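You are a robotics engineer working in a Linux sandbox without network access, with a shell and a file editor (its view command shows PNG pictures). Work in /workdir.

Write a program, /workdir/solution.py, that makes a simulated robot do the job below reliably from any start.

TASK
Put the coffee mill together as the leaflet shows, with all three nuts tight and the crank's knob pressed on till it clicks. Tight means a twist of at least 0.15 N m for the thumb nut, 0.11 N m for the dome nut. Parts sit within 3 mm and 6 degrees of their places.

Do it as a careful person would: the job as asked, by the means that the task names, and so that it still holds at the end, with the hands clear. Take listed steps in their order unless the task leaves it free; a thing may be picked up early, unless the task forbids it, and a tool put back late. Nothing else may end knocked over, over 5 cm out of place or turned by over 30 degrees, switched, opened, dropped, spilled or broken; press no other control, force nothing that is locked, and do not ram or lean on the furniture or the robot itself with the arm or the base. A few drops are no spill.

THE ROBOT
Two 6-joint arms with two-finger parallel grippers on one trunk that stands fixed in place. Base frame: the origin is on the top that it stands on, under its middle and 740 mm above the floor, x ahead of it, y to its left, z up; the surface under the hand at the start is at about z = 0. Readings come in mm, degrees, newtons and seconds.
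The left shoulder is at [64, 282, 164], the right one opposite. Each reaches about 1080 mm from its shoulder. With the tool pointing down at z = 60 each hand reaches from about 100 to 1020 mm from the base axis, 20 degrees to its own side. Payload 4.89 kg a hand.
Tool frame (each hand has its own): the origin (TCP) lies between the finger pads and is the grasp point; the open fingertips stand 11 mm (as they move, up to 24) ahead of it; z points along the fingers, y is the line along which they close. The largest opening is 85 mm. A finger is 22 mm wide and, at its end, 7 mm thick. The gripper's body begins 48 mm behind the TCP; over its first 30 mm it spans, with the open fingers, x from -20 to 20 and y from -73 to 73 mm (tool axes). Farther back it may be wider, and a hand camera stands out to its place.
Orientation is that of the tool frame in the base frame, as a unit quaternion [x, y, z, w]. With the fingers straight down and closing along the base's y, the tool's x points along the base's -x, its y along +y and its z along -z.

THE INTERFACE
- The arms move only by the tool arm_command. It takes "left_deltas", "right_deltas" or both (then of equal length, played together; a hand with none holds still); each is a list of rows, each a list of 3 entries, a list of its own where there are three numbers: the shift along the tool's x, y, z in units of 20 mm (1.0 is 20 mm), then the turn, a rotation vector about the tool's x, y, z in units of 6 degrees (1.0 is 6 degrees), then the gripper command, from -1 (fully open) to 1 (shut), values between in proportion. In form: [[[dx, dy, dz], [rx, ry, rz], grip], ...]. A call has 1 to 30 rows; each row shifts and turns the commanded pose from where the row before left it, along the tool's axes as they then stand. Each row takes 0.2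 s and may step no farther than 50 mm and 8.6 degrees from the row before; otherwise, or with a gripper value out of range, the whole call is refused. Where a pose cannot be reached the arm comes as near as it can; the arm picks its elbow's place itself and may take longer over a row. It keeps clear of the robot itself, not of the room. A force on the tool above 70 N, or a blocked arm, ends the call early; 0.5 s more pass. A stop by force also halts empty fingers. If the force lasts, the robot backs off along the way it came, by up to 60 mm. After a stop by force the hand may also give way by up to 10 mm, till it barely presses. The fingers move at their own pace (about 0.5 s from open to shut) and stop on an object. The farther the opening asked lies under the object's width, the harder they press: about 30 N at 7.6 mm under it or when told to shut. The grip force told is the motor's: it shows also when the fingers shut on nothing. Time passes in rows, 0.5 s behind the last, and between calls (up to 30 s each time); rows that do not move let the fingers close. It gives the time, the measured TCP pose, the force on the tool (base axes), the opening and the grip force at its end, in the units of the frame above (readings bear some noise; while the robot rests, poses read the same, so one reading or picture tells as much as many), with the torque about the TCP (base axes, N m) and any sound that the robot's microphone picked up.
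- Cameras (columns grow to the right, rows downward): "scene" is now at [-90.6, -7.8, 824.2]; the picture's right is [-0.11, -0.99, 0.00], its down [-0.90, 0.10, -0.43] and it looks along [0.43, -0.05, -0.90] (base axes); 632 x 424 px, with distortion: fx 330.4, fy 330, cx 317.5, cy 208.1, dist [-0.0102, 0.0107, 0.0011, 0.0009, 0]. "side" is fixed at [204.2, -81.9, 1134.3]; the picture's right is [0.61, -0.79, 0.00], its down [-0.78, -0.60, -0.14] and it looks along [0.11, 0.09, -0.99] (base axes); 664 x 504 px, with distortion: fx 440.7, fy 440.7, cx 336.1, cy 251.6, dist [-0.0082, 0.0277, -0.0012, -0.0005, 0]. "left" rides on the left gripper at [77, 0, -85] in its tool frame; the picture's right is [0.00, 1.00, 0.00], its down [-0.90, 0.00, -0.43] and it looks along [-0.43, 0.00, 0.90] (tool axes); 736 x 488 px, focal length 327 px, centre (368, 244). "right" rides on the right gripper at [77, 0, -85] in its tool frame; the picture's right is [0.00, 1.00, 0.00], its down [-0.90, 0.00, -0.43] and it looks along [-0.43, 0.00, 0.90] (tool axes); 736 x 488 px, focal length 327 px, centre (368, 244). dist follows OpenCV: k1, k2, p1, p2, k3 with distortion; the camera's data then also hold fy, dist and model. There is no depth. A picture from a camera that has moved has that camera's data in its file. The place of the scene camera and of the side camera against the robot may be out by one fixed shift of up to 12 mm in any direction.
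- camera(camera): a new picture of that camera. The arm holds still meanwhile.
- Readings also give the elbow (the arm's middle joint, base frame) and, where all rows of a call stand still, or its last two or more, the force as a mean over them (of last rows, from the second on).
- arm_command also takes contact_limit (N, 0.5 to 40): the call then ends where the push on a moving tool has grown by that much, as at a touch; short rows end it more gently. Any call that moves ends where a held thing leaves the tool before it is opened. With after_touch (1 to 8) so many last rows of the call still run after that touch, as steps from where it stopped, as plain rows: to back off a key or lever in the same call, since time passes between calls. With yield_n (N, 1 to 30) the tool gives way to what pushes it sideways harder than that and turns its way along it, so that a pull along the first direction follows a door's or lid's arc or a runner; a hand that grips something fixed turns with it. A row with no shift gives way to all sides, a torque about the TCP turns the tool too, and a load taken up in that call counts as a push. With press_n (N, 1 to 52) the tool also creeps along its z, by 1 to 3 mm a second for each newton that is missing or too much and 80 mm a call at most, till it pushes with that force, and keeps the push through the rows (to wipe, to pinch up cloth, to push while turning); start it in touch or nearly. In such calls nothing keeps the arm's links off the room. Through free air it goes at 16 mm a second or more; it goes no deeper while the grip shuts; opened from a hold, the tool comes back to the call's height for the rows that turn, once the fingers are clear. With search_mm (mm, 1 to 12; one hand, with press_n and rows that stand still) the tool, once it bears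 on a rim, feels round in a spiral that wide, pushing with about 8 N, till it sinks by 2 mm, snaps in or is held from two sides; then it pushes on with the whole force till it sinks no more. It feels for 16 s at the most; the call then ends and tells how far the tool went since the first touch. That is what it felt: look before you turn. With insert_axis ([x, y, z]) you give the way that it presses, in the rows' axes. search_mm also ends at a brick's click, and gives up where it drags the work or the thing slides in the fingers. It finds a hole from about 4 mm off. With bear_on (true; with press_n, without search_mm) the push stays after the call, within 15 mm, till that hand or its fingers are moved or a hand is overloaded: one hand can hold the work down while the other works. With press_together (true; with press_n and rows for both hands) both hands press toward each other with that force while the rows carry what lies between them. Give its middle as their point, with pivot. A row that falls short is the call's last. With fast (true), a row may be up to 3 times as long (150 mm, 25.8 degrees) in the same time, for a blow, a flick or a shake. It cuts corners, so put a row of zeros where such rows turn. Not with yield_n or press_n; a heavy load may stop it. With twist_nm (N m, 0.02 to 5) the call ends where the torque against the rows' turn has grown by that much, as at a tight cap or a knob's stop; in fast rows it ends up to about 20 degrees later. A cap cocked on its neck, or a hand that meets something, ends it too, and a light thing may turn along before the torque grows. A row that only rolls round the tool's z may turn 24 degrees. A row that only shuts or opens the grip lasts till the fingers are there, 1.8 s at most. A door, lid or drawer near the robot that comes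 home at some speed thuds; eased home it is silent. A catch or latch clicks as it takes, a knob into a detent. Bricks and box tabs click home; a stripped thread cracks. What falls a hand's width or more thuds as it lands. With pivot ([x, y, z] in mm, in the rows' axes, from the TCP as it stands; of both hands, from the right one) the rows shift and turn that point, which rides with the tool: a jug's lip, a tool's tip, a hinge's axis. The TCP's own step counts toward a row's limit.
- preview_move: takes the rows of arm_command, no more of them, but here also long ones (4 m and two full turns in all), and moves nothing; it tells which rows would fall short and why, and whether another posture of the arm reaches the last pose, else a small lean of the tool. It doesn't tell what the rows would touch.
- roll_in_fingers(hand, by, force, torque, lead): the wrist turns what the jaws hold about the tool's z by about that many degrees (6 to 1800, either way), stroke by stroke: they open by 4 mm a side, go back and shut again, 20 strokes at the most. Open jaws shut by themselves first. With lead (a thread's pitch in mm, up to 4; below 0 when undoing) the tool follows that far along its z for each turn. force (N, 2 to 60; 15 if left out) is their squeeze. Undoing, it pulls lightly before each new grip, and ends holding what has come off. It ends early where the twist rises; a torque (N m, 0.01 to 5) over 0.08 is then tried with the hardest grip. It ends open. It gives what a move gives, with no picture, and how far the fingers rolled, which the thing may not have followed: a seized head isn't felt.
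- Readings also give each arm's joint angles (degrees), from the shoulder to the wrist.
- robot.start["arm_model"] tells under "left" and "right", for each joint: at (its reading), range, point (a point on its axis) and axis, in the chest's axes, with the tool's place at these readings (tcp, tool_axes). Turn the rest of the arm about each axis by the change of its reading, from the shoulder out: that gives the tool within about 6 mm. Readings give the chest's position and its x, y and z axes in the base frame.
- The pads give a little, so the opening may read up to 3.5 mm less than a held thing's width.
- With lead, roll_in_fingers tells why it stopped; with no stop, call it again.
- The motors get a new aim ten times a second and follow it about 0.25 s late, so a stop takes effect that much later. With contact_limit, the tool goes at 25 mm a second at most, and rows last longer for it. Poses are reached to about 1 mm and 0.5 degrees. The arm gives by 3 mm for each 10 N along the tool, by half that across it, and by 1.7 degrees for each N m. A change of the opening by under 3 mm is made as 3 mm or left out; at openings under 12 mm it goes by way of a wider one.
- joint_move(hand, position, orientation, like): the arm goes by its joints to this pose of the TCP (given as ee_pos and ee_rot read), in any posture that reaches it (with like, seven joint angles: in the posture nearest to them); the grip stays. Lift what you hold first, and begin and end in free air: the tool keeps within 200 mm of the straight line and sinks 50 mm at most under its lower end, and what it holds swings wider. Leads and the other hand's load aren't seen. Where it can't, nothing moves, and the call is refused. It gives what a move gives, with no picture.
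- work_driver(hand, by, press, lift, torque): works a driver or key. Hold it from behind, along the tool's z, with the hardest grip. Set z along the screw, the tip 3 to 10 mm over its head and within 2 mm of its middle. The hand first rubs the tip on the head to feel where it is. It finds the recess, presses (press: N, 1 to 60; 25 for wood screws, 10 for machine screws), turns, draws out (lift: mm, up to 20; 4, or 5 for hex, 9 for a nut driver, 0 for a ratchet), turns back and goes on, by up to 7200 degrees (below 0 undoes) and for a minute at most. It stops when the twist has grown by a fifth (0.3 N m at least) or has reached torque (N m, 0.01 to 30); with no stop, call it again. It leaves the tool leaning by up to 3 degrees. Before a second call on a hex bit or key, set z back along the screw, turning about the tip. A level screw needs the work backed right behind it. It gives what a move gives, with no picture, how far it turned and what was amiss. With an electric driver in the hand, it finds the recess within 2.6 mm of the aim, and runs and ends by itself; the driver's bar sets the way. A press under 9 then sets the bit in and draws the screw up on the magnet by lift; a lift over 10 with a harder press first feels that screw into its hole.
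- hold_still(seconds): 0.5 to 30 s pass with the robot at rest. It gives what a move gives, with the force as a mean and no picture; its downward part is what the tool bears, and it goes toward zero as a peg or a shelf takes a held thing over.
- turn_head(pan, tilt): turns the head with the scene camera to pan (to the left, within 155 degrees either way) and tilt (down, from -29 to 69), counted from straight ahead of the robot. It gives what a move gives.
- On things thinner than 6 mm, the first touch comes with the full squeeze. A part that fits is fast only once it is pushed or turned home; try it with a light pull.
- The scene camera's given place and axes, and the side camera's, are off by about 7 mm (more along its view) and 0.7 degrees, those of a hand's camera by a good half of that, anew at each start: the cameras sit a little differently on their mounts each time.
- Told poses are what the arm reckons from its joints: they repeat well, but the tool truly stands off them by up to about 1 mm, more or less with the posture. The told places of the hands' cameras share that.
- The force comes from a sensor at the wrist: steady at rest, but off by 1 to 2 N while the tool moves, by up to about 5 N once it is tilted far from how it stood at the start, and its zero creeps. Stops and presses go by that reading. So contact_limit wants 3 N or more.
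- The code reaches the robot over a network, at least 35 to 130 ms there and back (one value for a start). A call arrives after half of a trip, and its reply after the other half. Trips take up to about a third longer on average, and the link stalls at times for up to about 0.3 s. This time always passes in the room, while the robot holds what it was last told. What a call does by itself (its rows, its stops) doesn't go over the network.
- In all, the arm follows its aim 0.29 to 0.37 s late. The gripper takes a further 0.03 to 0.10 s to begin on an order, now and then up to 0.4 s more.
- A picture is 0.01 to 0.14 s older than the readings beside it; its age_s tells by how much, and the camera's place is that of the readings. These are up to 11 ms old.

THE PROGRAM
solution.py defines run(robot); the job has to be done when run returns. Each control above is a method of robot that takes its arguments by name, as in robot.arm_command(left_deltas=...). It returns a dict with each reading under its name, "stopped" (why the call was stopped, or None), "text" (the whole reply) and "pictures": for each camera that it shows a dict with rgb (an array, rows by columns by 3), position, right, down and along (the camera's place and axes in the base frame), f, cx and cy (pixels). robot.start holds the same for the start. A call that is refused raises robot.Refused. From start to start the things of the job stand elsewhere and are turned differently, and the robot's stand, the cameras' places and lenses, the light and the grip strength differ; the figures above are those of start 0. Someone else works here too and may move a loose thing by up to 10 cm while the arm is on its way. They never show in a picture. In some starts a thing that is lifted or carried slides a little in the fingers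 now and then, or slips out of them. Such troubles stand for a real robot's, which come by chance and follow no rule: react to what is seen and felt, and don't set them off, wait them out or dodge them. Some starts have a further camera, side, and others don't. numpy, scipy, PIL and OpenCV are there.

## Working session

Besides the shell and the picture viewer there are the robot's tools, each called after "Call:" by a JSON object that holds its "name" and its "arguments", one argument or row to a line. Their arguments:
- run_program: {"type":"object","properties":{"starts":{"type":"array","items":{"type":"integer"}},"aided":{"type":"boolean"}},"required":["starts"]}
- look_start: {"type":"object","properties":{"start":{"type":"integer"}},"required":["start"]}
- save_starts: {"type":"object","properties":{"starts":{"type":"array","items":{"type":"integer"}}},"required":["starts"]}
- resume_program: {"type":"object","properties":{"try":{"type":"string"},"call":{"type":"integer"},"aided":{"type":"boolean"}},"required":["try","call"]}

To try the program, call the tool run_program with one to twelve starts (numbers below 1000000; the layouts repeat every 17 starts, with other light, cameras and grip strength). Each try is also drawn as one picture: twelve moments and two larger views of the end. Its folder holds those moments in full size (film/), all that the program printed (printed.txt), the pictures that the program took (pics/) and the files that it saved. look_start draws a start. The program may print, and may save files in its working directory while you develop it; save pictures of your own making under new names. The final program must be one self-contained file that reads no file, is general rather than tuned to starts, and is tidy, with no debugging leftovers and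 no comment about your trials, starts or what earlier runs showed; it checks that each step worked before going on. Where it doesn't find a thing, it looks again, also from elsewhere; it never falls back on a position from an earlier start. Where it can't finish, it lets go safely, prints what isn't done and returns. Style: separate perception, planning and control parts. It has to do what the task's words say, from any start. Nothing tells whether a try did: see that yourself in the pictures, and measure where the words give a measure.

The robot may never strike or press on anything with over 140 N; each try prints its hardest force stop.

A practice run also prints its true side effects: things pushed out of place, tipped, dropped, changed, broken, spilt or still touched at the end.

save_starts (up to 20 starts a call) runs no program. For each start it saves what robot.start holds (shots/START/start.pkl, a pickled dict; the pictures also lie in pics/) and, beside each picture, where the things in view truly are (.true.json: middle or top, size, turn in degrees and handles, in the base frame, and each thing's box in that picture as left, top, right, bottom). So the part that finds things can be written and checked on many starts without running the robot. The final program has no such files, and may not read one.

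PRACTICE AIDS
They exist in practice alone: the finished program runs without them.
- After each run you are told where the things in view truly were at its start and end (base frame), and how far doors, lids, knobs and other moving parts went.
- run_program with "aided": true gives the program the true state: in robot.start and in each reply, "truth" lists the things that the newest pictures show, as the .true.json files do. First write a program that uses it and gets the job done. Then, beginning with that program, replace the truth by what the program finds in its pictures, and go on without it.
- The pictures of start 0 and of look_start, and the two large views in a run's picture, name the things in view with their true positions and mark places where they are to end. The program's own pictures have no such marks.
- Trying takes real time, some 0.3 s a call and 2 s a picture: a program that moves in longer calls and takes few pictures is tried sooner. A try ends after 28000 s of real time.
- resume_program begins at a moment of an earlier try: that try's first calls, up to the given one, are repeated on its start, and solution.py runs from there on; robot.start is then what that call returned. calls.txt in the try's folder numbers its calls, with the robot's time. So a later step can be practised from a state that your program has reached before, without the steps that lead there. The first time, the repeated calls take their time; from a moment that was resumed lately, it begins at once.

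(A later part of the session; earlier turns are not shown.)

```bash
cd /workdir && cat src/00_head.py src/10_solids.py src/15_gripper.py src/20_parts.py
```

```text
"""Assembles the coffee mill, step by step as its leaflet shows.

The file has four parts: geometry (poses and solid models), perception (finding
and measuring things in pictures), planning (reach, clearance, choice of grasps)
and control (arm commands and the assembly steps).  Lengths are in mm, angles in
degrees, forces in N; poses are 4 x 4 matrices in the robot's base frame.
"""
import copy
import functools
import itertools
import typing

import cv2
import numpy as np
from scipy import ndimage
from scipy.optimize import least_squares
from scipy.spatial.transform import Rotation

HANDS = ("left", "right")


class StepFailed(Exception):
    """A step did not work out; the message says what was seen or felt."""


# =============================================================================
# Geometry
# =============================================================================

def shift(x=0.0, y=0.0, z=0.0):
    pose = np.eye(4)
    pose[:3, 3] = x, y, z
    return pose


def turn(axis, degrees):
    c, s = np.cos(np.radians(degrees)), np.sin(np.radians(degrees))
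    i, j = {"x": (1, 2), "y": (2, 0), "z": (0, 1)}[axis]
    pose = np.eye(4)
    pose[i, i], pose[i, j], pose[j, i], pose[j, j] = c, -s, s, c
    return pose


def twist(values):
    """Pose from a shift (3 values) and a rotation vector in degrees (3 values)."""
    pose = shift(*values[:3])
    pose[:3, :3] = cv2.Rodrigues(np.radians(np.asarray(values[3:], float)))[0]
    return pose


def untwist(pose):
    return np.r_[pose[:3, 3], Rotation.from_matrix(pose[:3, :3]).as_rotvec(degrees=True)]


def inverse(pose):
    back = np.eye(4)
    back[:3, :3] = pose[:3, :3].T
    back[:3, 3] = -pose[:3, :3].T @ pose[:3, 3]
    return back


def apply(pose, points):
    return np.asarray(points, float) @ pose[:3, :3].T + pose[:3, 3]


def flat_pose(x, y, yaw=0.0, z=0.0):
    return shift(x, y, z) @ turn("z", yaw)


def yaw_of(pose):
    return np.degrees(np.arctan2(pose[1, 0], pose[0, 0]))


def wrap(degrees, period=360.0):
    return (degrees + period / 2) % period - period / 2


def unit(vector):
    return vector / np.maximum(np.linalg.norm(vector, axis=-1, keepdims=True), 1e-9)


def tool_pose(point, yaw=0.0, lean=0.0):
    """Fingers down at `point`; the camera faces along `yaw`, and `lean` tips the fingers that way."""
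    return shift(*point) @ turn("z", yaw) @ turn("y", 180.0 - lean)


def tool_yaw(pose):
    return np.degrees(np.arctan2(-pose[0, 1], pose[1, 1]))


def raised(pose, height):
    return shift(z=height) @ pose


def between(start, end, step=40.0, swing=8.0):
    """Poses along the straight way from `start` (left out) to `end`."""
    travel = end[:3, 3] - start[:3, 3]
    spin = untwist(inverse(start) @ end)[3:]
    count = int(max(1, np.ceil(np.linalg.norm(travel) / step), np.ceil(np.linalg.norm(spin) / swing)))
    return [shift(*(travel * k / count)) @ start @ twist(np.r_[0, 0, 0, spin * k / count])
            for k in range(1, count + 1)]


class Block:
    """A box between two corners."""

    def __init__(self, low, high):
        self.low, self.high = np.array(low, float), np.array(high, float)

    def distance(self, points):
        gaps = np.maximum(self.low - points, points - self.high)
        return np.linalg.norm(np.maximum(gaps, 0), axis=-1) + np.minimum(gaps.max(axis=-1), 0)

    def crossing(self, points, eye):
        """How far from each point its line of sight to `eye` enters the box and leaves it."""
        with np.errstate(divide="ignore", invalid="ignore"):
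            bounds = np.array([self.low - points, self.high - points]) / unit(eye - points)
        leave = np.minimum(bounds.max(axis=0).min(axis=1), np.linalg.norm(eye - points, axis=1))
        return np.maximum(bounds.min(axis=0).max(axis=1), 0), leave

    def hides(self, points, eye):
        enter, leave = self.crossing(points, eye)
        return leave > enter

    def skin(self, step):
        """Points all over the faces."""
        axes = [np.linspace(a, b, 2 + int((b - a) / step)) for a, b in zip(self.low, self.high)]
        points = np.stack(np.meshgrid(*axes), -1).reshape(-1, 3)
        return points[self.distance(points) > -1e-6]

    def creases(self, spacing):
        for axis in range(3):
            length = self.high[axis] - self.low[axis]
            count = max(1, int(length / spacing))
            others = [k for k in range(3) if k != axis]
            for corner in itertools.product(*[(self.low[k], self.high[k]) for k in others]):
                points = np.empty((count, 3))
                points[:, others] = corner
                points[:, axis] = self.low[axis] + (np.arange(count) + 0.5) * length / count
                yield points, np.tile(np.eye(3)[axis], (count, 1))

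    def flanks(self, eye, spacing):
        return []


class Turned:
    """A body of revolution about its own z axis, from (height, radius) pairs, bottom first."""

    def __init__(self, profile, x=0.0, y=0.0, pose=None, smooth=()):
        self.z, self.r = np.array(profile, float).T
        self.pose = shift(x, y) if pose is None else pose
        self.back = inverse(self.pose)
        self.smooth = smooth
        self.slope = np.arctan2(-np.diff(self.r), np.diff(self.z))
        corners = apply(self.pose, list(itertools.product(*[(-self.r.max(), self.r.max())] * 2, self.z[[0, -1]])))
        self.low, self.high = corners.min(axis=0), corners.max(axis=0)

    def distance(self, points):
        local = apply(self.back, points)
        z, r = local[..., 2], np.hypot(local[..., 0], local[..., 1])
        nearest = np.full(z.shape, np.inf)
        heights, radii = np.r_[self.z[0], self.z, self.z[-1]], np.r_[0, self.r, 0]
        for z0, r0, dz, dr in zip(heights, radii, np.diff(heights), np.diff(radii)):
            along = np.clip(((z - z0) * dz + (r - r0) * dr) / max(dz * dz + dr * dr, 1e-9), 0, 1)
            nearest = np.minimum(nearest, np.hypot(z - z0 - along * dz, r - r0 - along * dr))
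        return np.where(r < np.interp(z, self.z, self.r, left=-1, right=-1), -nearest, nearest)

    def placed(self, z, r, angle, rise, spread, spin):
        c, s = np.cos(angle), np.sin(angle)
        points = np.stack(np.broadcast_arrays(r * c, r * s, z), -1)
        tangents = np.stack(np.broadcast_arrays(spread * c - spin * s, spread * s + spin * c, rise + 0 * z), -1)
        return apply(self.pose, points), unit(tangents) @ self.pose[:3, :3].T

    def creases(self, spacing):
        for k, (z, r) in enumerate(zip(self.z, self.r)):
            if k not in self.smooth and r > 0:
                angles = np.linspace(0, 2 * np.pi, max(10, int(2 * np.pi * r / spacing)), endpoint=False)
                yield self.placed(z, r, angles, 0.0, 0.0, 1.0)

    def flanks(self, eye, spacing):
        """The outline that the curved faces have as seen from `eye`."""
        eye = apply(self.back, eye)
        reach, bearing = max(np.hypot(eye[0], eye[1]), 1e-6), np.arctan2(eye[1], eye[0])

        def grazing(z, r, slope):
            return (r - (eye[2] - z) * np.tan(slope)) / reach

        for k, slope in enumerate(self.slope):
            dz, dr = self.z[k + 1] - self.z[k], self.r[k + 1] - self.r[k]
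            cosine = grazing(self.z[k], self.r[k], slope) if dz > 0.01 else 2.0
            if abs(cosine) < 1:
                count = max(1, int(np.hypot(dz, dr) / spacing))
                share = (np.arange(count) + 0.5) / count
                for angle in (bearing - np.arccos(cosine), bearing + np.arccos(cosine)):
                    yield self.placed(self.z[k] + share * dz, self.r[k] + share * dr, angle, dz, dr, 0.0)
        for k in self.smooth:
            angles = np.linspace(0, 2 * np.pi, max(10, int(2 * np.pi * self.r[k] / spacing)), endpoint=False)
            below, above = (np.cos(angles - bearing) > grazing(self.z[k], self.r[k], s) for s in self.slope[k - 1:k + 1])
            yield self.placed(self.z[k], self.r[k], angles[below != above], 0.0, 0.0, 1.0)


class Solid:
    """Bodies, less cuts, plus inserts; gives distances to it and the edges that a camera sees of it."""

    def __init__(self, bodies, cuts=(), inserts=(), spacing=2.5):
        self.bodies, self.cuts, self.inserts, self.spacing = list(bodies), list(cuts), list(inserts), spacing
        self.low = np.min([b.low for b in self.bodies + self.inserts], axis=0)
        self.high = np.max([b.high for b in self.bodies + self.inserts], axis=0)
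        self.box = Block(self.low, self.high)
        self.middle, self.radius = (self.low + self.high) / 2, np.linalg.norm(self.high - self.low) / 2
        self.creases = self.on_surface(
            [c for b in self.bodies + self.cuts + self.inserts for c in b.creases(spacing)])

    def distance(self, points):
        result = np.min([b.distance(points) for b in self.bodies], axis=0)
        for cut in self.cuts:
            result = np.maximum(result, -cut.distance(points))
        for insert in self.inserts:
            result = np.minimum(result, insert.distance(points))
        return result

    def on_surface(self, samples):
        points, tangents = (np.vstack([s[k] for s in samples] + [np.zeros((0, 3))]) for k in (0, 1))
        keep = np.abs(self.distance(points)) < 0.02
        return points[keep], tangents[keep]

    def voxels(self):
        """Cell size and, for each cell of the bounding box, whether it lies in the material."""
        cell = max(0.4, self.radius / 130)
        axes = [np.arange(a + cell / 2, b, cell, dtype=np.float32) for a, b in zip(self.low, self.high)]
        filled = [self.distance(np.stack(np.meshgrid([x], *axes[1:], indexing="ij"), -1))[0] < -0.9 * cell
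                  for x in axes[0]]
        return cell, np.pad(filled, 1)

    def skin(self):
        """Points all over the surface, a little over a millimetre apart."""
        cell, filled = self.voxels
        outer = ndimage.binary_dilation(filled)
        points = self.low + cell * (np.argwhere(outer & ~filled) - 0.5)
        return points[np.unique(np.round(points / 1.1), axis=0, return_index=True)[1]]

    def hides(self, points, eye):
        """Which of the points lie behind this solid, as seen from `eye`."""
        rays = unit(eye - points)
        enter, leave = self.box.crossing(points, eye)
        hidden = leave > enter
        if hidden.any():
            cell, filled = self.voxels
            way = enter[hidden, None] + (leave - enter)[hidden, None] * np.linspace(0, 1, 60) ** 1.5
            index = ((points[hidden, None] + way[..., None] * rays[hidden, None] - self.low) / cell + 1).astype(int)
            hidden[hidden] = filled[tuple(np.clip(index, 0, np.array(filled.shape) - 1).T)].any(axis=0)
        return hidden

    def edges(self, eye):
        """Points on the edges that are seen from `eye`, and the edges' directions there."""
        flanks = self.on_surface([f for b in self.bodies + self.inserts for f in b.flanks(eye, self.spacing)])
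        points, tangents = (np.vstack(pair) for pair in zip(self.creases, flanks))
        seen = ~self.hides(points, eye)
        return points[seen], tangents[seen]


class Gripper:
    """Shape of a hand in its tool frame, for an opening `gap`."""
    OPEN = 85.2
    CAMERA = np.array([[0.0, -0.9026, -0.4305, 77.0], [1.0, 0.0, 0.0, 0.0],
                       [0.0, -0.4305, 0.9026, -85.0], [0.0, 0.0, 0.0, 1.0]])

    @staticmethod
    def tip(gap):
        """How far the fingertips stand ahead of the TCP."""
        return 11.0 + 0.95 * (np.sqrt(57.15 ** 2 - (gap / 2 - 5.0) ** 2) - 43.04)

    @classmethod
    def fingers(cls, gap):
        """Boxes round the two pads, then round their links and the palm."""
        tip, face = cls.tip(gap), gap / 2
        spans = [(11, face, face + 7.5, tip - 37.5, tip), (8, face + 7, face + 12, tip - 20, tip - 6),
                 (8, face + 7, face + 17, tip - 40, tip - 20), (14, face + 3, face + 31, tip - 55, tip - 38),
                 (20, max(face, 10), max(face + 31, 46), tip - 68, tip - 48),
                 (20, 10, max(face + 31, 64), -95, tip - 66)]
        return [Block((-x, min(s * a, s * b), z0), (x, max(s * a, s * b), z1))
                for x, a, b, z0, z1 in spans for s in (-1, 1)] + [Block((-20, -32, -80), (20, 32, -48))]

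    @classmethod
    @functools.cache
    def skin(cls, gap):
        """Points all over the hand, with its housing and camera."""
        housing = [Block((-38, -22, -140), (38, 22, -76)), Block((-26, -36, -140), (26, 36, -76)),
                   Block((-56, -18, -124), (-33, 18, -80)), Block((58, -18, -120), (100, 18, -77))]
        fingers = cls.fingers(gap)
        return np.vstack([b.skin(4) for b in fingers[:4]] + [b.skin(8) for b in fingers[4:]]
                         + [b.skin(12) for b in housing]).astype(np.float32)


class Pads:
    """The crisp edges of the finger pads, from which a hand camera learns how it sits on its mount."""
    LINES = np.array([[(-11, 0.11, -36), (-11, 0.10, -7)], [(-6, -0.22, 0), (6, -0.22, 0)],
                      [(9.84, 0.7, -1.16), (9.84, 5.5, -1.16)], [(11, 6.72, -36), (11, 6.72, -7)],
                      [(11, 1.62, -36), (11, 1.62, -7)], [(11, 1.8, -36.8), (11, 6.0, -36.8)]])

    def __init__(self, gap):
        runs = [np.linspace(a, b, max(4, int(np.linalg.norm(b - a)))) for a, b in self.LINES]
        points = np.vstack(runs) + [0, gap / 2, Gripper.tip(gap)]
        tangents = np.vstack([unit(np.gradient(run, axis=0)) for run in runs])
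        self.samples = np.vstack([points, points * [1, -1, 1]]), np.vstack([tangents, tangents * [1, -1, 1]])

    def edges(self, eye):
        return self.samples



# =============================================================================
# The mill's parts
# =============================================================================

class Pinch:
    """A place where the pads can take a part.

    They close across `width` there and touch along a band that rises by `height` from `point`.
    `spin` turns the closing line about the part's axis, `slant` tips it.
    """

    def __init__(self, point, width, height, spin=0.0, slant=0.0, slack=18.0, cost=0.0):
        self.frame = tool_pose(point, spin) @ turn("x", slant)
        self.width, self.height, self.opening, self.cost = width, height, min(width + slack, 85.0), cost

    def turned(self):
        """The same pinch with the hand the other way round."""
        other = copy.copy(self)
        other.frame = self.frame @ turn("z", 180)
        return other


class Grasp:
    """A pinch taken with the tool leaning; the fingertips' middle lies `aside` and `ahead` of the band's foot."""

    def __init__(self, pinch, lean=0.0, aside=0.0, ahead=0.0):
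        self.width, self.opening, self.lean = pinch.width, pinch.opening, lean
        self.tool = pinch.frame @ turn("y", -lean) @ shift(aside, 0, ahead - Gripper.tip(pinch.width))
        band = apply(inverse(self.tool) @ pinch.frame, np.linspace([0, 0, 0], [0, 0, -pinch.height], 30))
        held = (np.abs(band[:, 0]) < 9) & (band[:, 2] < Gripper.tip(pinch.width) + 0.01)
        self.touch = pinch.height * held.mean()
        self.middle = band[held].mean(axis=0) if held.any() else None
        self.cost = pinch.cost + abs(lean) / 30 + abs(aside) / 20 + 8 / (self.touch + 0.01) + abs(ahead) / 50
        self.corners = apply(self.tool, [(x, 0, Gripper.tip(pinch.width)) for x in (-11, 11)])

    def suits(self, pose):
        """Whether the tool points down, and the fingertips keep off the table, with the part in this pose."""
        return pose[2, :3] @ self.tool[:3, 2] < -0.5 and apply(pose, self.corners)[:, 2].min() > 1.0


class Kind:
    """A sort of part: its shape, how it can lie on the table and where it can be taken.

    `period` is the turn about its axis after which it looks the same, 0 if it is round.
    `rests` are its poses on the table other than upright, as (height of its origin, tilt).
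    """

    def __init__(self, name, solid, period, pinches, rests=()):
        self.name, self.solid, self.period, self.pinches = name, solid, period, pinches
        self.rests = [np.eye(4)] + [shift(z=height) @ turn("y", tilt) for height, tilt in rests]
        self.spins = [turn("z", angle) for angle in np.arange(0, 360, period or 15)]

    def spins_in(self, pose):
        """The turns about its axis that leave it as it lies, with the pinches level."""
        return self.spins if abs(pose[2, 2]) > 0.95 else self.spins[::12]

    def rests_toward(self, pose):
        """The rests between upright and the one it has in `pose`, upright first."""
        steps = int(np.argmin([abs(rest[2, 2] - pose[2, 2]) for rest in self.rests]))
        return self.rests[:steps + 1] + self.rests[:1] * (steps == 0)

    def grasps(self):
        """All grasps that hold it well enough to move it about, best first."""
        pinches = self.pinches + [pinch.turned() for pinch in self.pinches if self.period]
        leans = [0, 12, -12, 24, -24, 34, -34, 45, -45, 56, -56] + [90, -90, 135, -135, 180] * (len(self.rests) > 1)
        grasps = set()
        for pinch, lean in itertools.product(pinches, leans):
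            choice = [Grasp(pinch, lean, aside, ahead) for aside in ((0, -5, 5) if lean else (0,))
                      for ahead in ((13, 9, 4, 0, -2, -4, -6) if lean else (0,))]
            choice = sorted((grasp for grasp in choice if grasp.touch > 3), key=lambda grasp: grasp.cost)
            clear = functools.cache(
                lambda g: self.solid.distance(apply(g.tool, Gripper.skin(round(g.opening)))).min() >= 0)
            for rests in itertools.combinations_with_replacement(self.rests, 2):
                fitting = (g for g in choice if all(any(g.suits(r @ s) for s in self.spins[::12]) for r in rests))
                grasps.update(itertools.islice(filter(clear, fitting), 2))
        return sorted(grasps, key=lambda grasp: (grasp.cost, *grasp.tool.ravel()))


def bored(profile, bore, spacing=1.0, smooth=()):
    """A turned part with a straight bore right through it."""
    return Solid([Turned(profile, smooth=smooth)], [Turned([(0, bore), (profile[-1][0], bore)])], spacing=spacing)


CASE = Kind("case", Solid(
    [Block((-66, -66, 75.5), (66, 66, 86.5)), Block((-65.2, -65.2, 0), (65.2, 65.2, 15)),
     Block((-58, -58, 15), (58, 58, 75.5))]
    + [Turned([(86.5, 5.5), (130, 5.5), (130, 3), (147, 3), (148, 2)], x, smooth=(3,)) for x in (-55, 55)],
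    [Turned([(40, 20), (79.5, 20), (79.5, 27.7), (86.5, 27.7)]), Block((-48, -58, 15), (48, 50, 56))],
    [Turned([(61, 12), (63, 12), (63, 2.9), (68, 2.9), (70, 1)])]),
    360, [Pinch((0, side * 41.3, 72.5), 49.3, 14, slack=16) for side in (-1, 1)])

DRAWER = Kind("drawer", Solid(
    [Block((-51.4, -45, 0), (51.4, -40, 44.5)), Block((-46.7, -40, 0), (46.7, 64.3, 39)),
     Turned([(0, 3.5), (10.8, 3.5), (10.8, 8.7), (20, 8.7)], pose=shift(0, -45, 23.5) @ turn("x", 90))],
    [Block((-42, -36.2, 4), (42, 55, 39))]),
    360, [Pinch((side * 44.35, y, 16), 4.7, 23, 90, slack=20) for y in (-6, 15, 36) for side in (-1, 1)])

SHAFT = Kind("burr shaft", Solid(
    [Turned([(0, 17.1), (1, 17.1), (27.6, 8.1), (27.6, 6), (96, 6)]),
     Turned([(96, 3), (115, 3), (116.5, 2)], smooth=(1,))], spacing=1.5),
    0, [Pinch((0, 0, 72), 12, 24, slack=22), Pinch((0, 0, 36), 12, 24, slack=22)], [(17.1, 97.0)])

SQUARE = Solid([Block((-3.8, -3.8, 96), (3.8, 3.8, 106.5))], spacing=0.6)

RING = Kind("ring burr", Solid(
    [Turned([(0, 27.1), (19.5, 27.1)])], [Turned([(0, 12), (6, 12), (19.5, 22.1)])], spacing=1.5),
    0, [Pinch((0, 0, 3), 54.2, 16.5)], [(27.1, 90), (19.5, 180)])

HOPPER = Kind("hopper", Solid(
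    [Turned([(0, 28.6), (8, 28.6), (22.6, 41.6), (39.5, 46.6)], smooth=(2,))],
    [Turned([(0, 26), (8, 26), (22.6, 39), (39.5, 44.1)], smooth=(2,))], spacing=2),
    0, [Pinch((0, side * 40.4, 25), 3.9, 15, slant=side * 16.5) for side in (1, -1)])

BRIDGE = Kind("bridge", Solid(
    [Block((-66.7, -11.8, 0), (66.7, 11.8, 9))],
    [Turned([(0, radius), (9, radius)], x) for x, radius in ((0, 6.5), (-55, 3.8), (55, 3.8))], spacing=1.5),
    180, [Pinch((x, 0, 1.5), 23.6, 7.5) for x in (0, 25, -25)])

THUMB_NUT = Kind("thumb nut", bored([(0, 7), (3, 7), (3, 11.6), (14, 11.6)], 3.3),
                 0, [Pinch((0, 0, 3), 23.4, 11)], [(11.6, 90), (14, 180)])

BUSH = Kind("bush", bored([(0, 12), (9, 12)], 6.4), 0, [Pinch((0, 0, 1.5), 24, 7.5)], [(12, 90)])

WHEEL = Kind("setting wheel", bored([(0, 20.6), (8, 20.6)], 6.4, 1.5), 0, [Pinch((0, 0, 1.5), 41, 6.5)], [(20.6, 90)])

CRANK = Kind("crank", Solid(
    [Turned([(0, 12), (12, 12)]), Block((0, -6.4, 1.2), (85, 6.4, 8.5)),
     Turned([(0, 10), (10, 10), (10, 4), (24.5, 4), (26, 2.5)], 85, smooth=(3,))],
    [Block((-4.15, -4.15, 0), (4.15, 4.15, 12))], spacing=1.2),
    360, [Pinch((x, 0, 1.5), 12.8, 7, slack=20) for x in (27, 42, 58)]
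    + [Pinch((85, 0, 11.5), 8, 13, spin, cost=2) for spin in (0, 45, 90, 135)])

DOME_NUT = Kind("dome nut", Solid(
    [Turned([(0, 12.9), (8.3, 12.9), (14, 11.4), (19.6, 6), (20, 3)], smooth=(1, 2, 3))], spacing=1),
    0, [Pinch((0, 0, 1.5), 25.8, 8)], [(12.9, 90)])

KNOB = Kind("knob", Solid(
    [Turned([(0, 11.4), (17.2, 11.4), (22.8, 15.5), (31.6, 15.8), (38.2, 13), (42, 9.7)], smooth=(2, 3, 4))],
    [Turned([(0, 5.3), (18, 5.3)])], spacing=1.2),
    0, [Pinch((0, 0, 18), 31.6, 15)], [(11.2, 79.5), (42, 180)])

KINDS = [CASE, DRAWER, HOPPER, RING, BRIDGE, CRANK, WHEEL, KNOB, BUSH, THUMB_NUT, THUMB_NUT, SHAFT, DOME_NUT]


class Thing:
    """One part and where it is: its pose is `local` in the frame of its `holder` (a hand, the case or none)."""

    def __init__(self, kind, pose):
        self.kind, self.holder, self.local = kind, None, pose

    @property
    def pose(self):
        return self.local if self.holder is None else self.holder.pose @ self.local

    def hand_to(self, holder, pose=None):
        pose = self.pose if pose is None else pose
        self.holder, self.local = holder, pose if holder is None else inverse(holder.pose) @ pose

    @property
    def footing(self):
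        """The level frame on the table under it."""
        return flat_pose(*self.pose[:2, 3], tool_yaw(self.pose))

    @property
    def upright(self):
        return self.pose[2, 2] > 0.95
```

```bash
cd /workdir && cat src/30_vision.py src/40_planning.py
```

```text
# =============================================================================
# Perception
# =============================================================================

def sample(image, pixels):
    """Bilinear look-up at an array (rows, columns, 2) of pixel places; zero outside the image."""
    pixels = np.asarray(pixels, np.float32)
    return cv2.remap(image, pixels[..., 0], pixels[..., 1], cv2.INTER_LINEAR)


def edge_field(tones, floor):
    """Two channels: cosine and sine of twice the edge normal's angle, fading out where contrast is under `floor`."""
    across, down = (cv2.Sobel(tones, -1, *order, ksize=3) / 8 for order in ((1, 0), (0, 1)))
    xx, yy, xy = (across ** 2).sum(-1), (down ** 2).sum(-1), (across * down).sum(-1)
    return np.dstack([xx - yy, 2 * xy]) / (xx + yy + floor ** 2)[..., None]


def doubled(normals):
    return np.stack([normals[..., 0] ** 2 - normals[..., 1] ** 2, 2 * normals[..., 0] * normals[..., 1]], -1)


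class Mount:
    """How far a hand camera sits off its told place: a shift and a turn in its own axes."""
    SPREAD = np.array([4.0, 4.0, 5.0, 0.3, 0.3, 0.3])

    def __init__(self):
        self.error = np.zeros(6)


class Picture:
    """A hand camera's picture, with where the hand stood."""

    def __init__(self, data, mount, gap):
        self.rgb, self.mount, self.gap = np.asarray(data["rgb"], np.uint8), mount, gap
        self.focal, self.centre = data["f"], np.array([data["cx"], data["cy"]]) - 0.5
        told = shift(*data["position"])
        told[:3, :3] = Rotation.from_matrix(np.transpose([data["right"], data["down"], data["along"]])).as_matrix()
        self.tool = told @ inverse(Gripper.CAMERA)
        self.size = np.array(self.rgb.shape[1::-1])
        self.fingers = [Block(block.low - 0.6, block.high + 0.6) for block in Gripper.fingers(gap)]

    @property
    def pose(self):
        return self.tool @ Gripper.CAMERA @ twist(self.mount.error)

    def tones(self):
        """Smoothed logarithmic colours, so that an edge counts alike in light and in shade."""
        return np.log(cv2.GaussianBlur(self.rgb.astype(np.float32), (0, 0), 0.8) + 30)

    def field(self):
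        return edge_field(self.tones, 0.022)

    def clear(self):
        """1 where the picture is not covered by the hand's own fingers."""
        mask = np.ones(self.rgb.shape[:2], np.uint8)
        to_camera = inverse(Gripper.CAMERA @ twist(self.mount.error))
        for block in self.fingers:
            corners = self.project(apply(to_camera, list(itertools.product(*zip(block.low, block.high)))))
            cv2.fillConvexPoly(mask, cv2.convexHull(np.round(corners).astype(np.int32)), 0)
        mask[[0, -1]], mask[:, [0, -1]] = 0, 0
        return cv2.erode(mask, np.ones((7, 7), np.uint8)).astype(np.float32)

    def project(self, points):
        """Pixels of points given in the camera's frame."""
        return points[..., :2] / np.maximum(points[..., 2:], 1.0) * self.focal + self.centre

    def pixels(self, points):
        return self.project(apply(inverse(self.pose), points))

    def normals(self, points, tangents):
        along = unit(self.project(points + 0.2 * tangents) - self.project(points))
        return np.stack([-along[..., 1], along[..., 0]], -1)

    def nearest_edges(self, pixels, normals, reach):
        """For each pixel, the offset along its normal to the likeliest edge, and that edge's weight."""
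        offsets = np.arange(-reach - 1, reach + 1.01, 0.5)
        line = pixels[:, None] + offsets[:, None] * normals[:, None]
        profile = sum(sample(self.tones, line + k * normals[:, None, ::-1] * [1, -1]) for k in (-1.2, 0, 1.2)) / 3
        slope = np.linalg.norm(profile[:, 2:] - profile[:, :-2], axis=2)
        peaks = (slope[:, 1:-1] >= slope[:, 2:]) & (slope[:, 1:-1] >= slope[:, :-2])
        merit = peaks * np.sqrt(slope[:, 1:-1]) * np.exp(-(offsets[2:-2] / reach) ** 2)
        rows, best = np.arange(len(pixels)), merit.argmax(axis=1)
        before, top, after = (slope[rows, best + k] for k in range(3))
        fine = np.clip(0.5 * (before - after) / np.minimum(before - 2 * top + after, -1e-6), -1, 1)
        inside = np.all((line[:, [0, -1]] > 2) & (line[:, [0, -1]] < self.size - 3), axis=(1, 2))
        return offsets[best + 2] + 0.5 * fine, inside * (merit.max(axis=1) > 0) * top ** 2 / (top ** 2 + 0.04 ** 2)


class Sighting:
    """The edges of a solid that a picture should show, less those behind the fingers or behind `others`."""

    def __init__(self, picture, solid, pose, others=(), fingers=True):
        self.picture = picture
        camera = picture.pose
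        points, tangents = solid.edges(apply(inverse(pose), camera[:3, 3]))
        world = apply(pose, points)
        ahead = apply(inverse(camera), world)
        seen = (ahead[:, 2] > 30) & np.all(np.abs(picture.project(ahead) - picture.centre) < picture.size / 2 - 4, 1)
        for other, place in [(block, picture.tool) for block in picture.fingers] * fingers + list(others):
            if seen.any():
                back = inverse(place)
                seen[seen] = ~other.hides(apply(back, world[seen]), apply(back, camera[:3, 3]))
        self.points, self.tangents, self.share = points[seen], tangents[seen], seen.mean() if len(seen) else 0.0

    def lay(self, in_camera):
        """Pixels and normals of the edges, for the solid's pose in the camera's frame."""
        points = apply(in_camera, self.points)
        return self.picture.project(points), self.picture.normals(points, self.tangents @ in_camera[:3, :3].T)

    def support(self, in_camera):
        """How well the picture's edges run along the solid's: near 0 by chance, 1 at best."""
        pixels, normals = self.lay(in_camera)
        return float((sample(self.picture.field, pixels[None])[0] * doubled(normals)).sum(-1).mean())


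def adjust(terms, values, spread, reaches, centre=0.0):
    """Fits `values` so that model edges lie on picture edges.

    Each term is a sighting and a function from the values to the solid's pose in that camera's frame.
    `spread` is how far each value is expected to lie from `centre`; `reaches` are search widths in pixels.
    """
    values, firmness = np.array(values, float), 1 / np.asarray(spread, float) ** 2
    terms = [term for term in terms if len(term[0].points)]
    for reach in reaches if terms else ():
        slopes, misses, weights = [], [], []
        for sighting, place in terms:
            pixels, normals = sighting.lay(place(values))
            miss, weight = sighting.picture.nearest_edges(pixels, normals, reach)
            moved = [sighting.picture.project(apply(place(values + step), sighting.points))
                     for step in 0.01 * np.eye(len(values))]
            slopes.append(((np.array(moved) - pixels) * normals).sum(-1).T / 0.01)
            misses.append(miss)
            weights.append(weight)
        slopes, misses, weights = np.vstack(slopes), np.concatenate(misses), np.concatenate(weights)
        step = np.zeros(len(values))
        for tolerance in (0.6, 0.4, 0.3, 0.2, 0.2):
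            trust = 2 * weights / (1 + ((slopes @ step - misses) / (tolerance * reach)) ** 2)
            step = np.linalg.solve(slopes.T @ (trust[:, None] * slopes) + np.diag(firmness),
                                   slopes.T @ (trust * misses) - firmness * (values - centre))
        values += step
    return values


class Match:
    """Fits solids that keep their places to one another into pictures.

    `members` are (solid, pose) pairs; they move with `frame`, along and about whose axes each `spread` counts.
    """

    def __init__(self, members, frame, pictures, others=()):
        self.members = [(solid, inverse(frame) @ pose) for solid, pose in members]
        self.start, self.values, self.pictures, self.others = frame, np.zeros(6), pictures, list(others)

    @property
    def frame(self):
        return self.start @ twist(self.values)

    @property
    def pose(self):
        """Where the first member now is."""
        return self.frame @ self.members[0][1]

    def terms(self):
        placed = [(solid, self.frame @ local) for solid, local in self.members]
        terms = [(Sighting(picture, *placed[k], self.others + placed[:k] + placed[k + 1:]),
                  lambda v, front=inverse(picture.pose) @ self.start, local=local: front @ twist(v) @ local)
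                 for picture in self.pictures for k, (_, local) in enumerate(self.members)]
        return [term for term in terms if len(term[0].points)]

    def scan(self, *ranges, blur=1.5):
        """Jumps to the best of all combinations of the six ranges of values."""
        steps = np.array(list(itertools.product(*[np.atleast_1d(values) for values in ranges])), float)
        shifts, turns = steps[:, :3], steps[:, 3:]
        scores = np.zeros(len(steps))
        for sighting, place in self.terms():
            picture, few = sighting.picture, slice(None, None, 1 + len(sighting.points) // 200)
            field, front = cv2.GaussianBlur(picture.field, (0, 0), blur), inverse(picture.pose) @ self.start
            for spin in np.unique(turns, axis=0):
                rows, in_camera = np.all(turns == spin, axis=1), place(self.values + np.r_[0, 0, 0, spin])
                points = apply(in_camera, sighting.points[few]) + (shifts[rows] @ front[:3, :3].T)[:, None]
                weights = doubled(sighting.lay(in_camera)[1][few]) * (few.step or 1)
                scores[rows] += (sample(field, picture.project(points)) * weights).sum(axis=(1, 2))
        best = steps[np.argmax(scores - 1e-6 * np.abs(steps).sum(axis=1))]
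        self.start, self.values = self.start @ twist(self.values + best), np.zeros(6)
        return self

    def refine(self, spread, reaches=(4, 3, 2, 1.5)):
        for stage in (reaches[:2], reaches[2:]):
            self.values = adjust(self.terms(), self.values, np.maximum(spread, 1e-3), stage)
        return self

    def rate(self):
        """Sets `support`, how well the pictures bear the fit out, and `share`, how much of it they show."""
        terms = self.terms()
        counts = np.array([len(sighting.points) for sighting, _ in terms])
        self.support = counts @ [s.support(place(self.values)) for s, place in terms] / max(counts.sum(), 1)
        self.share = max([sighting.share for sighting, _ in terms], default=0.0)
        return self


def pad_terms(pictures):
    return [(Sighting(picture, Pads(picture.gap), picture.tool, fingers=False),
             lambda v: inverse(Gripper.CAMERA @ twist(v[:6]))) for picture in pictures]


def calibrate_on_fingers(pictures):
    """Sets the mount of the camera that took these pictures, all with the hand wide open."""
    first = pictures[0]
    field = cv2.GaussianBlur(np.mean([edge_field(p.tones, 0.05) for p in pictures], axis=0), (0, 0), 1.2)
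    points, tangents = (part[::3] for part in Pads(first.gap).samples)
    back = inverse(Gripper.CAMERA)
    points, tangents = apply(back, points), tangents @ back[:3, :3].T
    weights = doubled(first.normals(points, tangents))
    across = np.array(list(itertools.product(np.arange(-13, 13.1, 0.6), repeat=2)))
    best = (-np.inf, None)
    for depth in np.arange(-15, 15.1, 1.5):
        shifts = np.c_[across, np.full(len(across), depth)]
        scores = (sample(field, first.project(points - shifts[:, None])) * weights).sum(-1).mean(-1)
        best = max(best, (scores.max(), tuple(shifts[scores.argmax()])))
    first.mount.error = adjust(pad_terms(pictures), np.r_[best[1], 0, 0, 0], Mount.SPREAD / len(pictures) ** 0.5,
                               (4, 3, 2, 1.5, 1.5))
    for picture in pictures:
        picture.__dict__.pop("clear", None)



def calibrate_on_solid(pictures, solid, pose, others):
    """Improves the camera's mount from pictures of a solid taken at several turns of the wrist; returns its pose."""
    mount = pictures[0].mount
    values = np.r_[mount.error, np.zeros(6)]
    for reaches in ((5, 3), (2, 1.5, 1.5)):
        terms = [(Sighting(picture, solid, pose @ twist(values[6:]), others),
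                  lambda v, told=picture.tool @ Gripper.CAMERA: inverse(told @ twist(v[:6])) @ pose @ twist(v[6:]))
                 for picture in pictures]
        values = adjust(terms + pad_terms(pictures), values, np.r_[Mount.SPREAD, 5, 5, 2, 0.1, 0.1, 3], reaches)
        mount.error = values[:6]
    return pose @ twist(values[6:])


# =============================================================================
# Planning
# =============================================================================

class Kinematics:
    """Closed-form kinematics of one arm, elbow up and wrist down."""
    UPPER, FORE, OFFSET, WRIST, TOOL = 425.0, 392.0, 134.0, 100.0, 242.0
    LIMITS = np.array([[-165, 165], [-90, 107], [10, 160], [-60, 265], [22, 158], [-170, 170]], float)

    def __init__(self, start, hand):
        self.side = -1.0 if hand == "left" else 1.0
        self.shoulder = np.add(start["arm_model"][hand]["point"][0], start["chest position"])

    def solve(self, pose):
        """Joint angles for a tool pose, or None where it is out of reach."""
        x_axis, z_axis = pose[:3, 0], pose[:3, 2]
        wrist = pose[:3, 3] - self.TOOL * z_axis - self.shoulder
        radius = np.hypot(wrist[0], wrist[1])
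        if radius < self.OFFSET + 40:
            return None
        heading = np.arctan2(wrist[1], wrist[0]) - np.arcsin(self.side * self.OFFSET / radius)
        ahead = np.array([np.cos(heading), np.sin(heading), 0.0])
        across = np.array([-ahead[1], ahead[0], 0.0])
        roll = np.arcsin(np.clip(-self.side * z_axis @ across, -1, 1))
        pitch = np.arctan2(-z_axis @ ahead, -z_axis[2])
        link = np.cos(pitch) * ahead - [0, 0, np.sin(pitch)]
        out, up = (wrist - self.WRIST * link) @ ahead, (wrist - self.WRIST * link)[2]
        bend = (out ** 2 + up ** 2 - self.UPPER ** 2 - self.FORE ** 2) / (2 * self.UPPER * self.FORE)
        if abs(bend) > 1:
            return None
        elbow = np.arccos(bend)
        lift = np.arctan2(out, up) - np.arctan2(self.FORE * np.sin(elbow), self.UPPER + self.FORE * bend)
        spin = np.arctan2(link @ pose[:3, 1], -link @ x_axis)
        joints = np.degrees([self.side * heading, lift, elbow, lift + elbow - pitch, np.pi / 2 + roll, self.side * spin])
        inside = np.all(joints >= self.LIMITS[:, 0]) and np.all(joints <= self.LIMITS[:, 1])
        return joints if inside else None

    def frames(self, joints):
        """Frames at the shoulder, the elbow, the three joints of the wrist and the tool."""
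        base, lift, elbow, nod, roll, spin = joints
        shoulder = shift(*self.shoulder) @ turn("z", self.side * base)
        fore = shoulder @ turn("y", lift) @ shift(z=self.UPPER) @ turn("y", elbow)
        first = fore @ shift(z=self.FORE) @ turn("y", -nod)
        second = first @ shift(y=self.side * self.OFFSET)
        third = second @ shift(x=self.WRIST) @ turn("x", self.side * (90 - roll)) @ turn("y", 180)
        return shoulder, fore, first, second, third, third @ turn("z", self.side * spin) @ shift(z=self.TOOL)

    def links(self, joints):
        """The arm as capsules, one row each: two ends and a radius.  Rows 0 to 2 are base, shoulder and upper arm."""
        frames = self.frames(joints)
        shoulder, elbow, first, second, third = (frame[:3, 3] for frame in frames[:5])
        out = self.side * frames[0][:3, 1]
        hand = apply(frames[5], [(0, 0, -262), (0, 0, -170), (0, 0, -170), (0, 0, -100), (0, -50, -65), (0, 50, -65),
                                 (0, -47, -40), (0, -47, 3), (0, 47, -40), (0, 47, 3), (-44, 0, -105), (80, 0, -98)])
        ends = np.vstack([shoulder * [1, 1, 0], shoulder, shoulder, shoulder + 150 * out, shoulder + 138 * out,
                          elbow + 138 * out, elbow + 150 * out, elbow, elbow, first, first, second, second, third, hand])
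        return np.c_[ends.reshape(-1, 6), [65, 62, 48, 62, 40, 42, 42, 40, 40, 24, 12, 12, 22]]


def beads(capsules, count=5):
    """Points along capsules, and their radii."""
    return np.linspace(capsules[:, :3], capsules[:, 3:6], count).reshape(-1, 3), np.tile(capsules[:, 6], count)


def capsule_gap(these, those):
    """The narrowest gap between two sets of capsules."""
    points, radii = beads(these)
    offsets, runs = points[:, None] - those[:, :3], those[:, 3:6] - those[:, :3]
    along = np.clip((offsets * runs).sum(-1) / (runs * runs).sum(-1), 0, 1)
    return (np.linalg.norm(offsets - along[..., None] * runs, axis=-1) - radii[:, None] - those[:, 6]).min()


class Chart:
    """A grid of cells over the table."""

    def __init__(self, cell):
        self.cell, self.corner = cell, np.array([-150.0, -720.0])
        self.shape = (int(930 / cell), int(1440 / cell))

    def cells(self, points):
        index = ((points[..., :2] - self.corner) / self.cell + 0.5).astype(int)
        return np.clip(index[..., 0], 0, self.shape[0] - 1), np.clip(index[..., 1], 0, self.shape[1] - 1)

    def places(self):
        return self.corner + self.cell * np.moveaxis(np.indices(self.shape, np.float32), 0, -1)


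class Room:
    """How high whatever stands on the table reaches, cell by cell; a hand is clear where it stays above that."""
    CHART = Chart(1.5)
    BOOM = np.array([[-5.0, 0, 108, -100, 0, 825, 0]])

    def __init__(self, fixed, things, depth):
        self.heights, self.depth, self.grown = fixed.copy(), depth, {}
        for thing in things:
            points = apply(thing.pose, thing.kind.solid.skin)
            np.maximum.at(self.heights, self.CHART.cells(points), points[:, 2].astype(np.float32))

    @classmethod
    def mast(cls):
        x, y = np.moveaxis(cls.CHART.places, -1, 0)
        return np.maximum(48 * (np.hypot(x, y) < 52), 108 * ((np.abs(x) < 74) & (np.abs(y) < 29))).astype(np.float32)

    def sinks(self, points, margin):
        """How deep each point lies in things that are grown sideways by `margin`."""
        if margin not in self.grown:
            size = 2 * int(round(margin / self.CHART.cell)) + 1
            self.grown[margin] = cv2.dilate(self.heights, cv2.getStructuringElement(cv2.MORPH_ELLIPSE, (size, size)))
        return self.grown[margin][self.CHART.cells(points)] - points[..., 2]

    def crowding(self, tools, gap):
        """For each tool pose a cost that grows as the hand nears something; infinite where it would touch."""
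        tools = np.asarray(tools, np.float32)
        points = Gripper.skin(round(gap)) @ tools[:, :3, :3].transpose(0, 2, 1) + tools[:, None, :3, 3]
        cost = sum(np.minimum((self.sinks(points - [0, 0, drop], wide) > 0).sum(axis=1) ** 0.5 / 12, 1.5) * weight
                   for wide, drop, weight in ((8, 0, 1.0), (20, 0, 0.5)))
        touches = (self.sinks(points, 3).max(axis=1) > -0.6) | (points[..., 0].max(axis=1) > self.depth)
        return np.where(touches, np.inf, cost)


class Reach:
    """Judges the poses of one arm while the other, given by its links, stands still."""

    def __init__(self, kinematics, other, room):
        self.kinematics, self.other, self.room = kinematics, other, room

    def strain(self, joints):
        """A cost that grows as the arm nears the robot, the room or its limits; infinite where it cannot go."""
        if joints is None:
            return np.inf
        links = self.kinematics.links(joints)
        wrist, radii = beads(links[4:8])
        if (wrist[:, 0] + radii).max() > self.room.depth or self.room.sinks(wrist - [0, 0, 55], 45).max() > 0:
            return np.inf
        gap = min(capsule_gap(links[2:], self.other) - 8, capsule_gap(links[5:], links[:3]),
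                  capsule_gap(links[3:], Room.BOOM) - 5)
        limits = Kinematics.LIMITS
        play = min((joints - limits[:, 0]).min(), (limits[:, 1] - joints).min())
        return np.inf if gap < 24 else max(0.0, 1 - (gap - 24) / 30) * 3 + max(0.0, 1 - play / 12)

    def effort(self, tools):
        """The greatest strain over poses that lie near one another, and the joints at the first."""
        first, worst = self.kinematics.solve(tools[0]), 0.0
        for tool in tools:
            joints = self.kinematics.solve(tool)
            worst = max(worst, self.strain(joints))
            if worst == np.inf or np.abs(joints - first).max() > 90:
                return np.inf, None
        return worst, first

    def passable(self, joints, skin):
        """Whether the arm, with the points `skin` riding on its tool, has a wide berth in each of these postures."""
        for posture in joints:
            points = apply(self.kinematics.frames(posture)[5], skin)
            if (self.room.sinks(points, 20).max() > -14 or points[:, 0].max() > self.room.depth
                    or self.strain(posture) == np.inf):
                return False
        return True

    def route(self, start, end, skin):
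        """Legs from `start` to `end`: straight up, across by the joints, straight down."""
        side = -self.kinematics.side
        detours = [[]] + [[tool_pose((x, side * y, 300), yaw)] for x, y in ((400, 150), (420, 330), (300, 60))
                          for yaw in (0, 90, -90)]
        for detour in detours:
            for height in np.arange(min(start[2, 3], end[2, 3]), 441, 20):
                stops = [raised(pose, max(0, height - pose[2, 3])) for pose in [start] + detour + [end]]
                corners = [self.kinematics.solve(pose) for pose in stops]
                if any(corner is None for corner in corners):
                    continue
                joints = np.vstack([np.linspace(a, b, 2 + int(np.abs(b - a).max() / 3))
                                    for a, b in zip(corners, corners[1:])])
                if self.passable(joints[[0, -1, len(joints) // 2]], skin) and self.passable(joints, skin):
                    return [between(start, stops[0], 48), self.sweep(corners), between(stops[-1], end, 48)]
        return None

    def sweep(self, corners):
        """Tool poses, one row apart, on the way through these postures."""
        fine = [self.kinematics.frames(joints)[5] for a, b in zip(corners, corners[1:])
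                for joints in np.linspace(a, b, 2 + int(np.abs(b - a).max() * 1.5))]
        poses = [fine[0]]
        for pose, following in zip(fine[1:], fine[2:]):
            step = inverse(poses[-1]) @ following
            if np.linalg.norm(step[:3, 3]) > 47 or np.trace(step) - 2 < 2 * np.cos(np.radians(8.2)):
                poses.append(pose)
        return poses[1:] + [fine[-1]]


class Stop:
    """Places to take a part from or to put it, as (pose, cost) pairs, and how the arms can hold it there.

    `way` are shifts in the base frame that the hand has to be able to make from there.
    """

    def __init__(self, places, room, reaches, way=((0, 0, 70),)):
        self.places, self.room, self.reaches = sorted(places, key=lambda place: place[1]), room, reaches
        self.way, self.known = [shift(*step) for step in ((0, 0, 0),) + tuple(way)], {}

    def holds(self, grasp):
        """For each arm that can, the ways to use this grasp here, as (cost, joints, pose of the part)."""
        if grasp not in self.known:
            found = self.known[grasp] = {}
            places = [(pose, cost) for pose, cost in self.places if grasp.suits(pose)][:120]
            costs = self.room.crowding([pose @ grasp.tool for pose, _ in places], grasp.opening) if places else []
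            for cost, k in sorted((a + places[k][1], k) for k, a in enumerate(costs) if a < np.inf):
                for arm, reach in self.reaches.items():
                    if len(found.get(arm, ())) < 24:
                        strain, joints = reach.effort([step @ places[k][0] @ grasp.tool for step in self.way])
                        if strain < np.inf:
                            found.setdefault(arm, []).append((cost + strain, joints, places[k][0]))
        return self.known[grasp]


class Transfer(typing.NamedTuple):
    """A planned pick and place: the arm, its grasp, the part's pose when taken and when set down."""
    cost: float
    arm: object
    grasp: Grasp
    source: np.ndarray
    goal: np.ndarray


def cheapest_transfer(source, target, grasps):
    """The best way from one Stop to another with one of the grasps; None if there is none."""
    best = None
    for grasp in grasps:
        if best is not None and grasp.cost > best.cost - 1.0:
            break
        for arm, picks in source.holds(grasp).items():
            places = target.holds(grasp).get(arm, ())
            for (first, taking, start), (second, setting, goal) in itertools.product(picks, places):
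                travel = np.abs(taking - arm.joints).max() + np.abs(setting - taking).max()
                cost = grasp.cost + first + second + travel / 200 + 0.3 * arm.parked
                if best is None or cost < best.cost:
                    best = Transfer(cost, arm, grasp, start, goal)
    return best


class Errand:
    """Plans the moves of one part while all else stands still.

    `room` holds all else; `spare` also holds the places that are kept free; `near` is where it is wanted.
    """

    def __init__(self, thing, room, spare, reaches, near):
        self.thing, self.kind, self.room, self.spare, self.reaches, self.near = (
            thing, thing.kind, room, spare, reaches, near)
        self.here = self.stop([(thing.pose, 0.0)])

    def stop(self, places):
        return Stop([(pose @ spin, cost) for pose, cost in places for spin in self.kind.spins_in(pose)],
                    self.room, self.reaches)

    def within_reach(self):
        return any(self.here.holds(grasp) for grasp in self.kind.grasps)

    def free_spots(self, rest):
        """Places, best first, where the part can lie in pose `rest` with room all round and in easy reach."""
        solid, spots = self.kind.solid, []
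        outline = apply(rest, solid.skin[::len(solid.skin) // 150]) * [1, 1, 0]
        yaws = np.arange(0, self.kind.period or 360, 30) if self.kind.period or abs(rest[2, 2]) < 0.95 else [0]
        for x, y, yaw in itertools.product(np.arange(230, self.room.depth - 110, 25), np.arange(-450, 451, 25), yaws):
            pose = flat_pose(x, y, yaw) @ shift(*-outline.mean(axis=0))
            points, place = apply(pose, outline), pose[:2, 3]
            if np.hypot(x - 60, abs(y) - 420) > 285 and self.spare.sinks(points, 20).max() <= 0:
                crowded = sum((self.spare.sinks(points, margin) > 0).mean() ** 0.3 for margin in (32, 45))
                travel = np.linalg.norm(place - self.thing.pose[:2, 3]) + np.linalg.norm(place - self.near)
                spots.append((pose @ rest, crowded + travel / 500 + abs(x - 340) / 300, (x, y, yaw)))
        chosen = []
        for pose, cost, (x, y, yaw) in sorted(spots, key=lambda spot: spot[1]):
            if all(yaw != other[2] or np.hypot(x - other[0], y - other[1]) > 55 for other in chosen):
                chosen.append((x, y, yaw))
                yield pose, cost

    def aside(self):
        """A transfer to any free spot."""
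        for rest in self.kind.rests_toward(self.thing.pose):
            plan = cheapest_transfer(self.here, self.stop(itertools.islice(self.free_spots(rest), 60)), self.kind.grasps)
            if plan is not None:
                return plan
        return None

    def relay(self, target, grasps):
        """A transfer to a spot from which the part can go on to `target`, at once or by further spots."""
        for rest in self.kind.rests_toward(self.thing.pose):
            onward = ((pose, cost, cheapest_transfer(self.stop([(pose, 0.0)]), target, grasps))
                      for pose, cost in itertools.islice(self.free_spots(rest), 150))
            spots = ((pose, cost + 0.7 * plan.cost) for pose, cost, plan in onward if plan is not None)
            target, grasps = self.stop(itertools.islice(spots, 120 // len(self.kind.spins_in(rest)) // 2 + 4)), self.kind.grasps
            plan = cheapest_transfer(self.here, target, grasps)
            if plan is not None:
                return plan
        return None


def footprint(low, high, step=10.0):
    """Points all over a rectangle on the table."""
    axes = [np.linspace(a, b, 2 + int((b - a) / step)) for a, b in zip(low[:2], high[:2])]
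    return np.stack(np.meshgrid(*axes, [0.0]), -1).reshape(-1, 3)


def stands(case, loose, room):
    """Poses for the case with a lane for the drawer before it, best first, each with the parts that are in the way."""
    under = footprint((-66, -66), (66, 66))
    lane = footprint((-56, -205), (56, -66))
    rooms = [Room(np.zeros_like(room.heights), [thing], room.depth) for thing in loose]
    grid = itertools.product(np.arange(260, room.depth - 200, 20), np.arange(-100, 101, 20), np.arange(0, 360, 15))
    poses = np.array([case.footing] + [flat_pose(*place) for place in grid])
    under, lane = (points @ poses[:, :3, :3].transpose(0, 2, 1) + poses[:, None, :3, 3] for points in (under, lane))
    costs = np.hypot(poses[:, 0, 3] - 330, poses[:, 1, 3]) / 200
    costs[1:] += 1.2 + np.abs([wrap(yaw_of(pose) - yaw_of(poses[0])) for pose in poses[1:]]) / 500
    costs[(room.sinks(under, 20).max(axis=1) > 0) | (room.sinks(lane, 20).max(axis=1) > 0)] = np.inf
    blocked = []
    for thing, alone in zip(loose, rooms):
        covered = alone.sinks(under, 20).max(axis=1) > 0
        covered[0] = False
        in_lane = alone.sinks(lane, 45 if alone.heights.max() > 60 else 14).max(axis=1) > 0
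        blocked.append(covered | (in_lane & (thing.kind is not DRAWER)))
    costs += np.sum(blocked, axis=0)
    for k in np.argsort(costs)[:np.isfinite(costs).sum()]:
        yield poses[k], [thing for thing, flags in zip(loose, blocked) if flags[k]]
```

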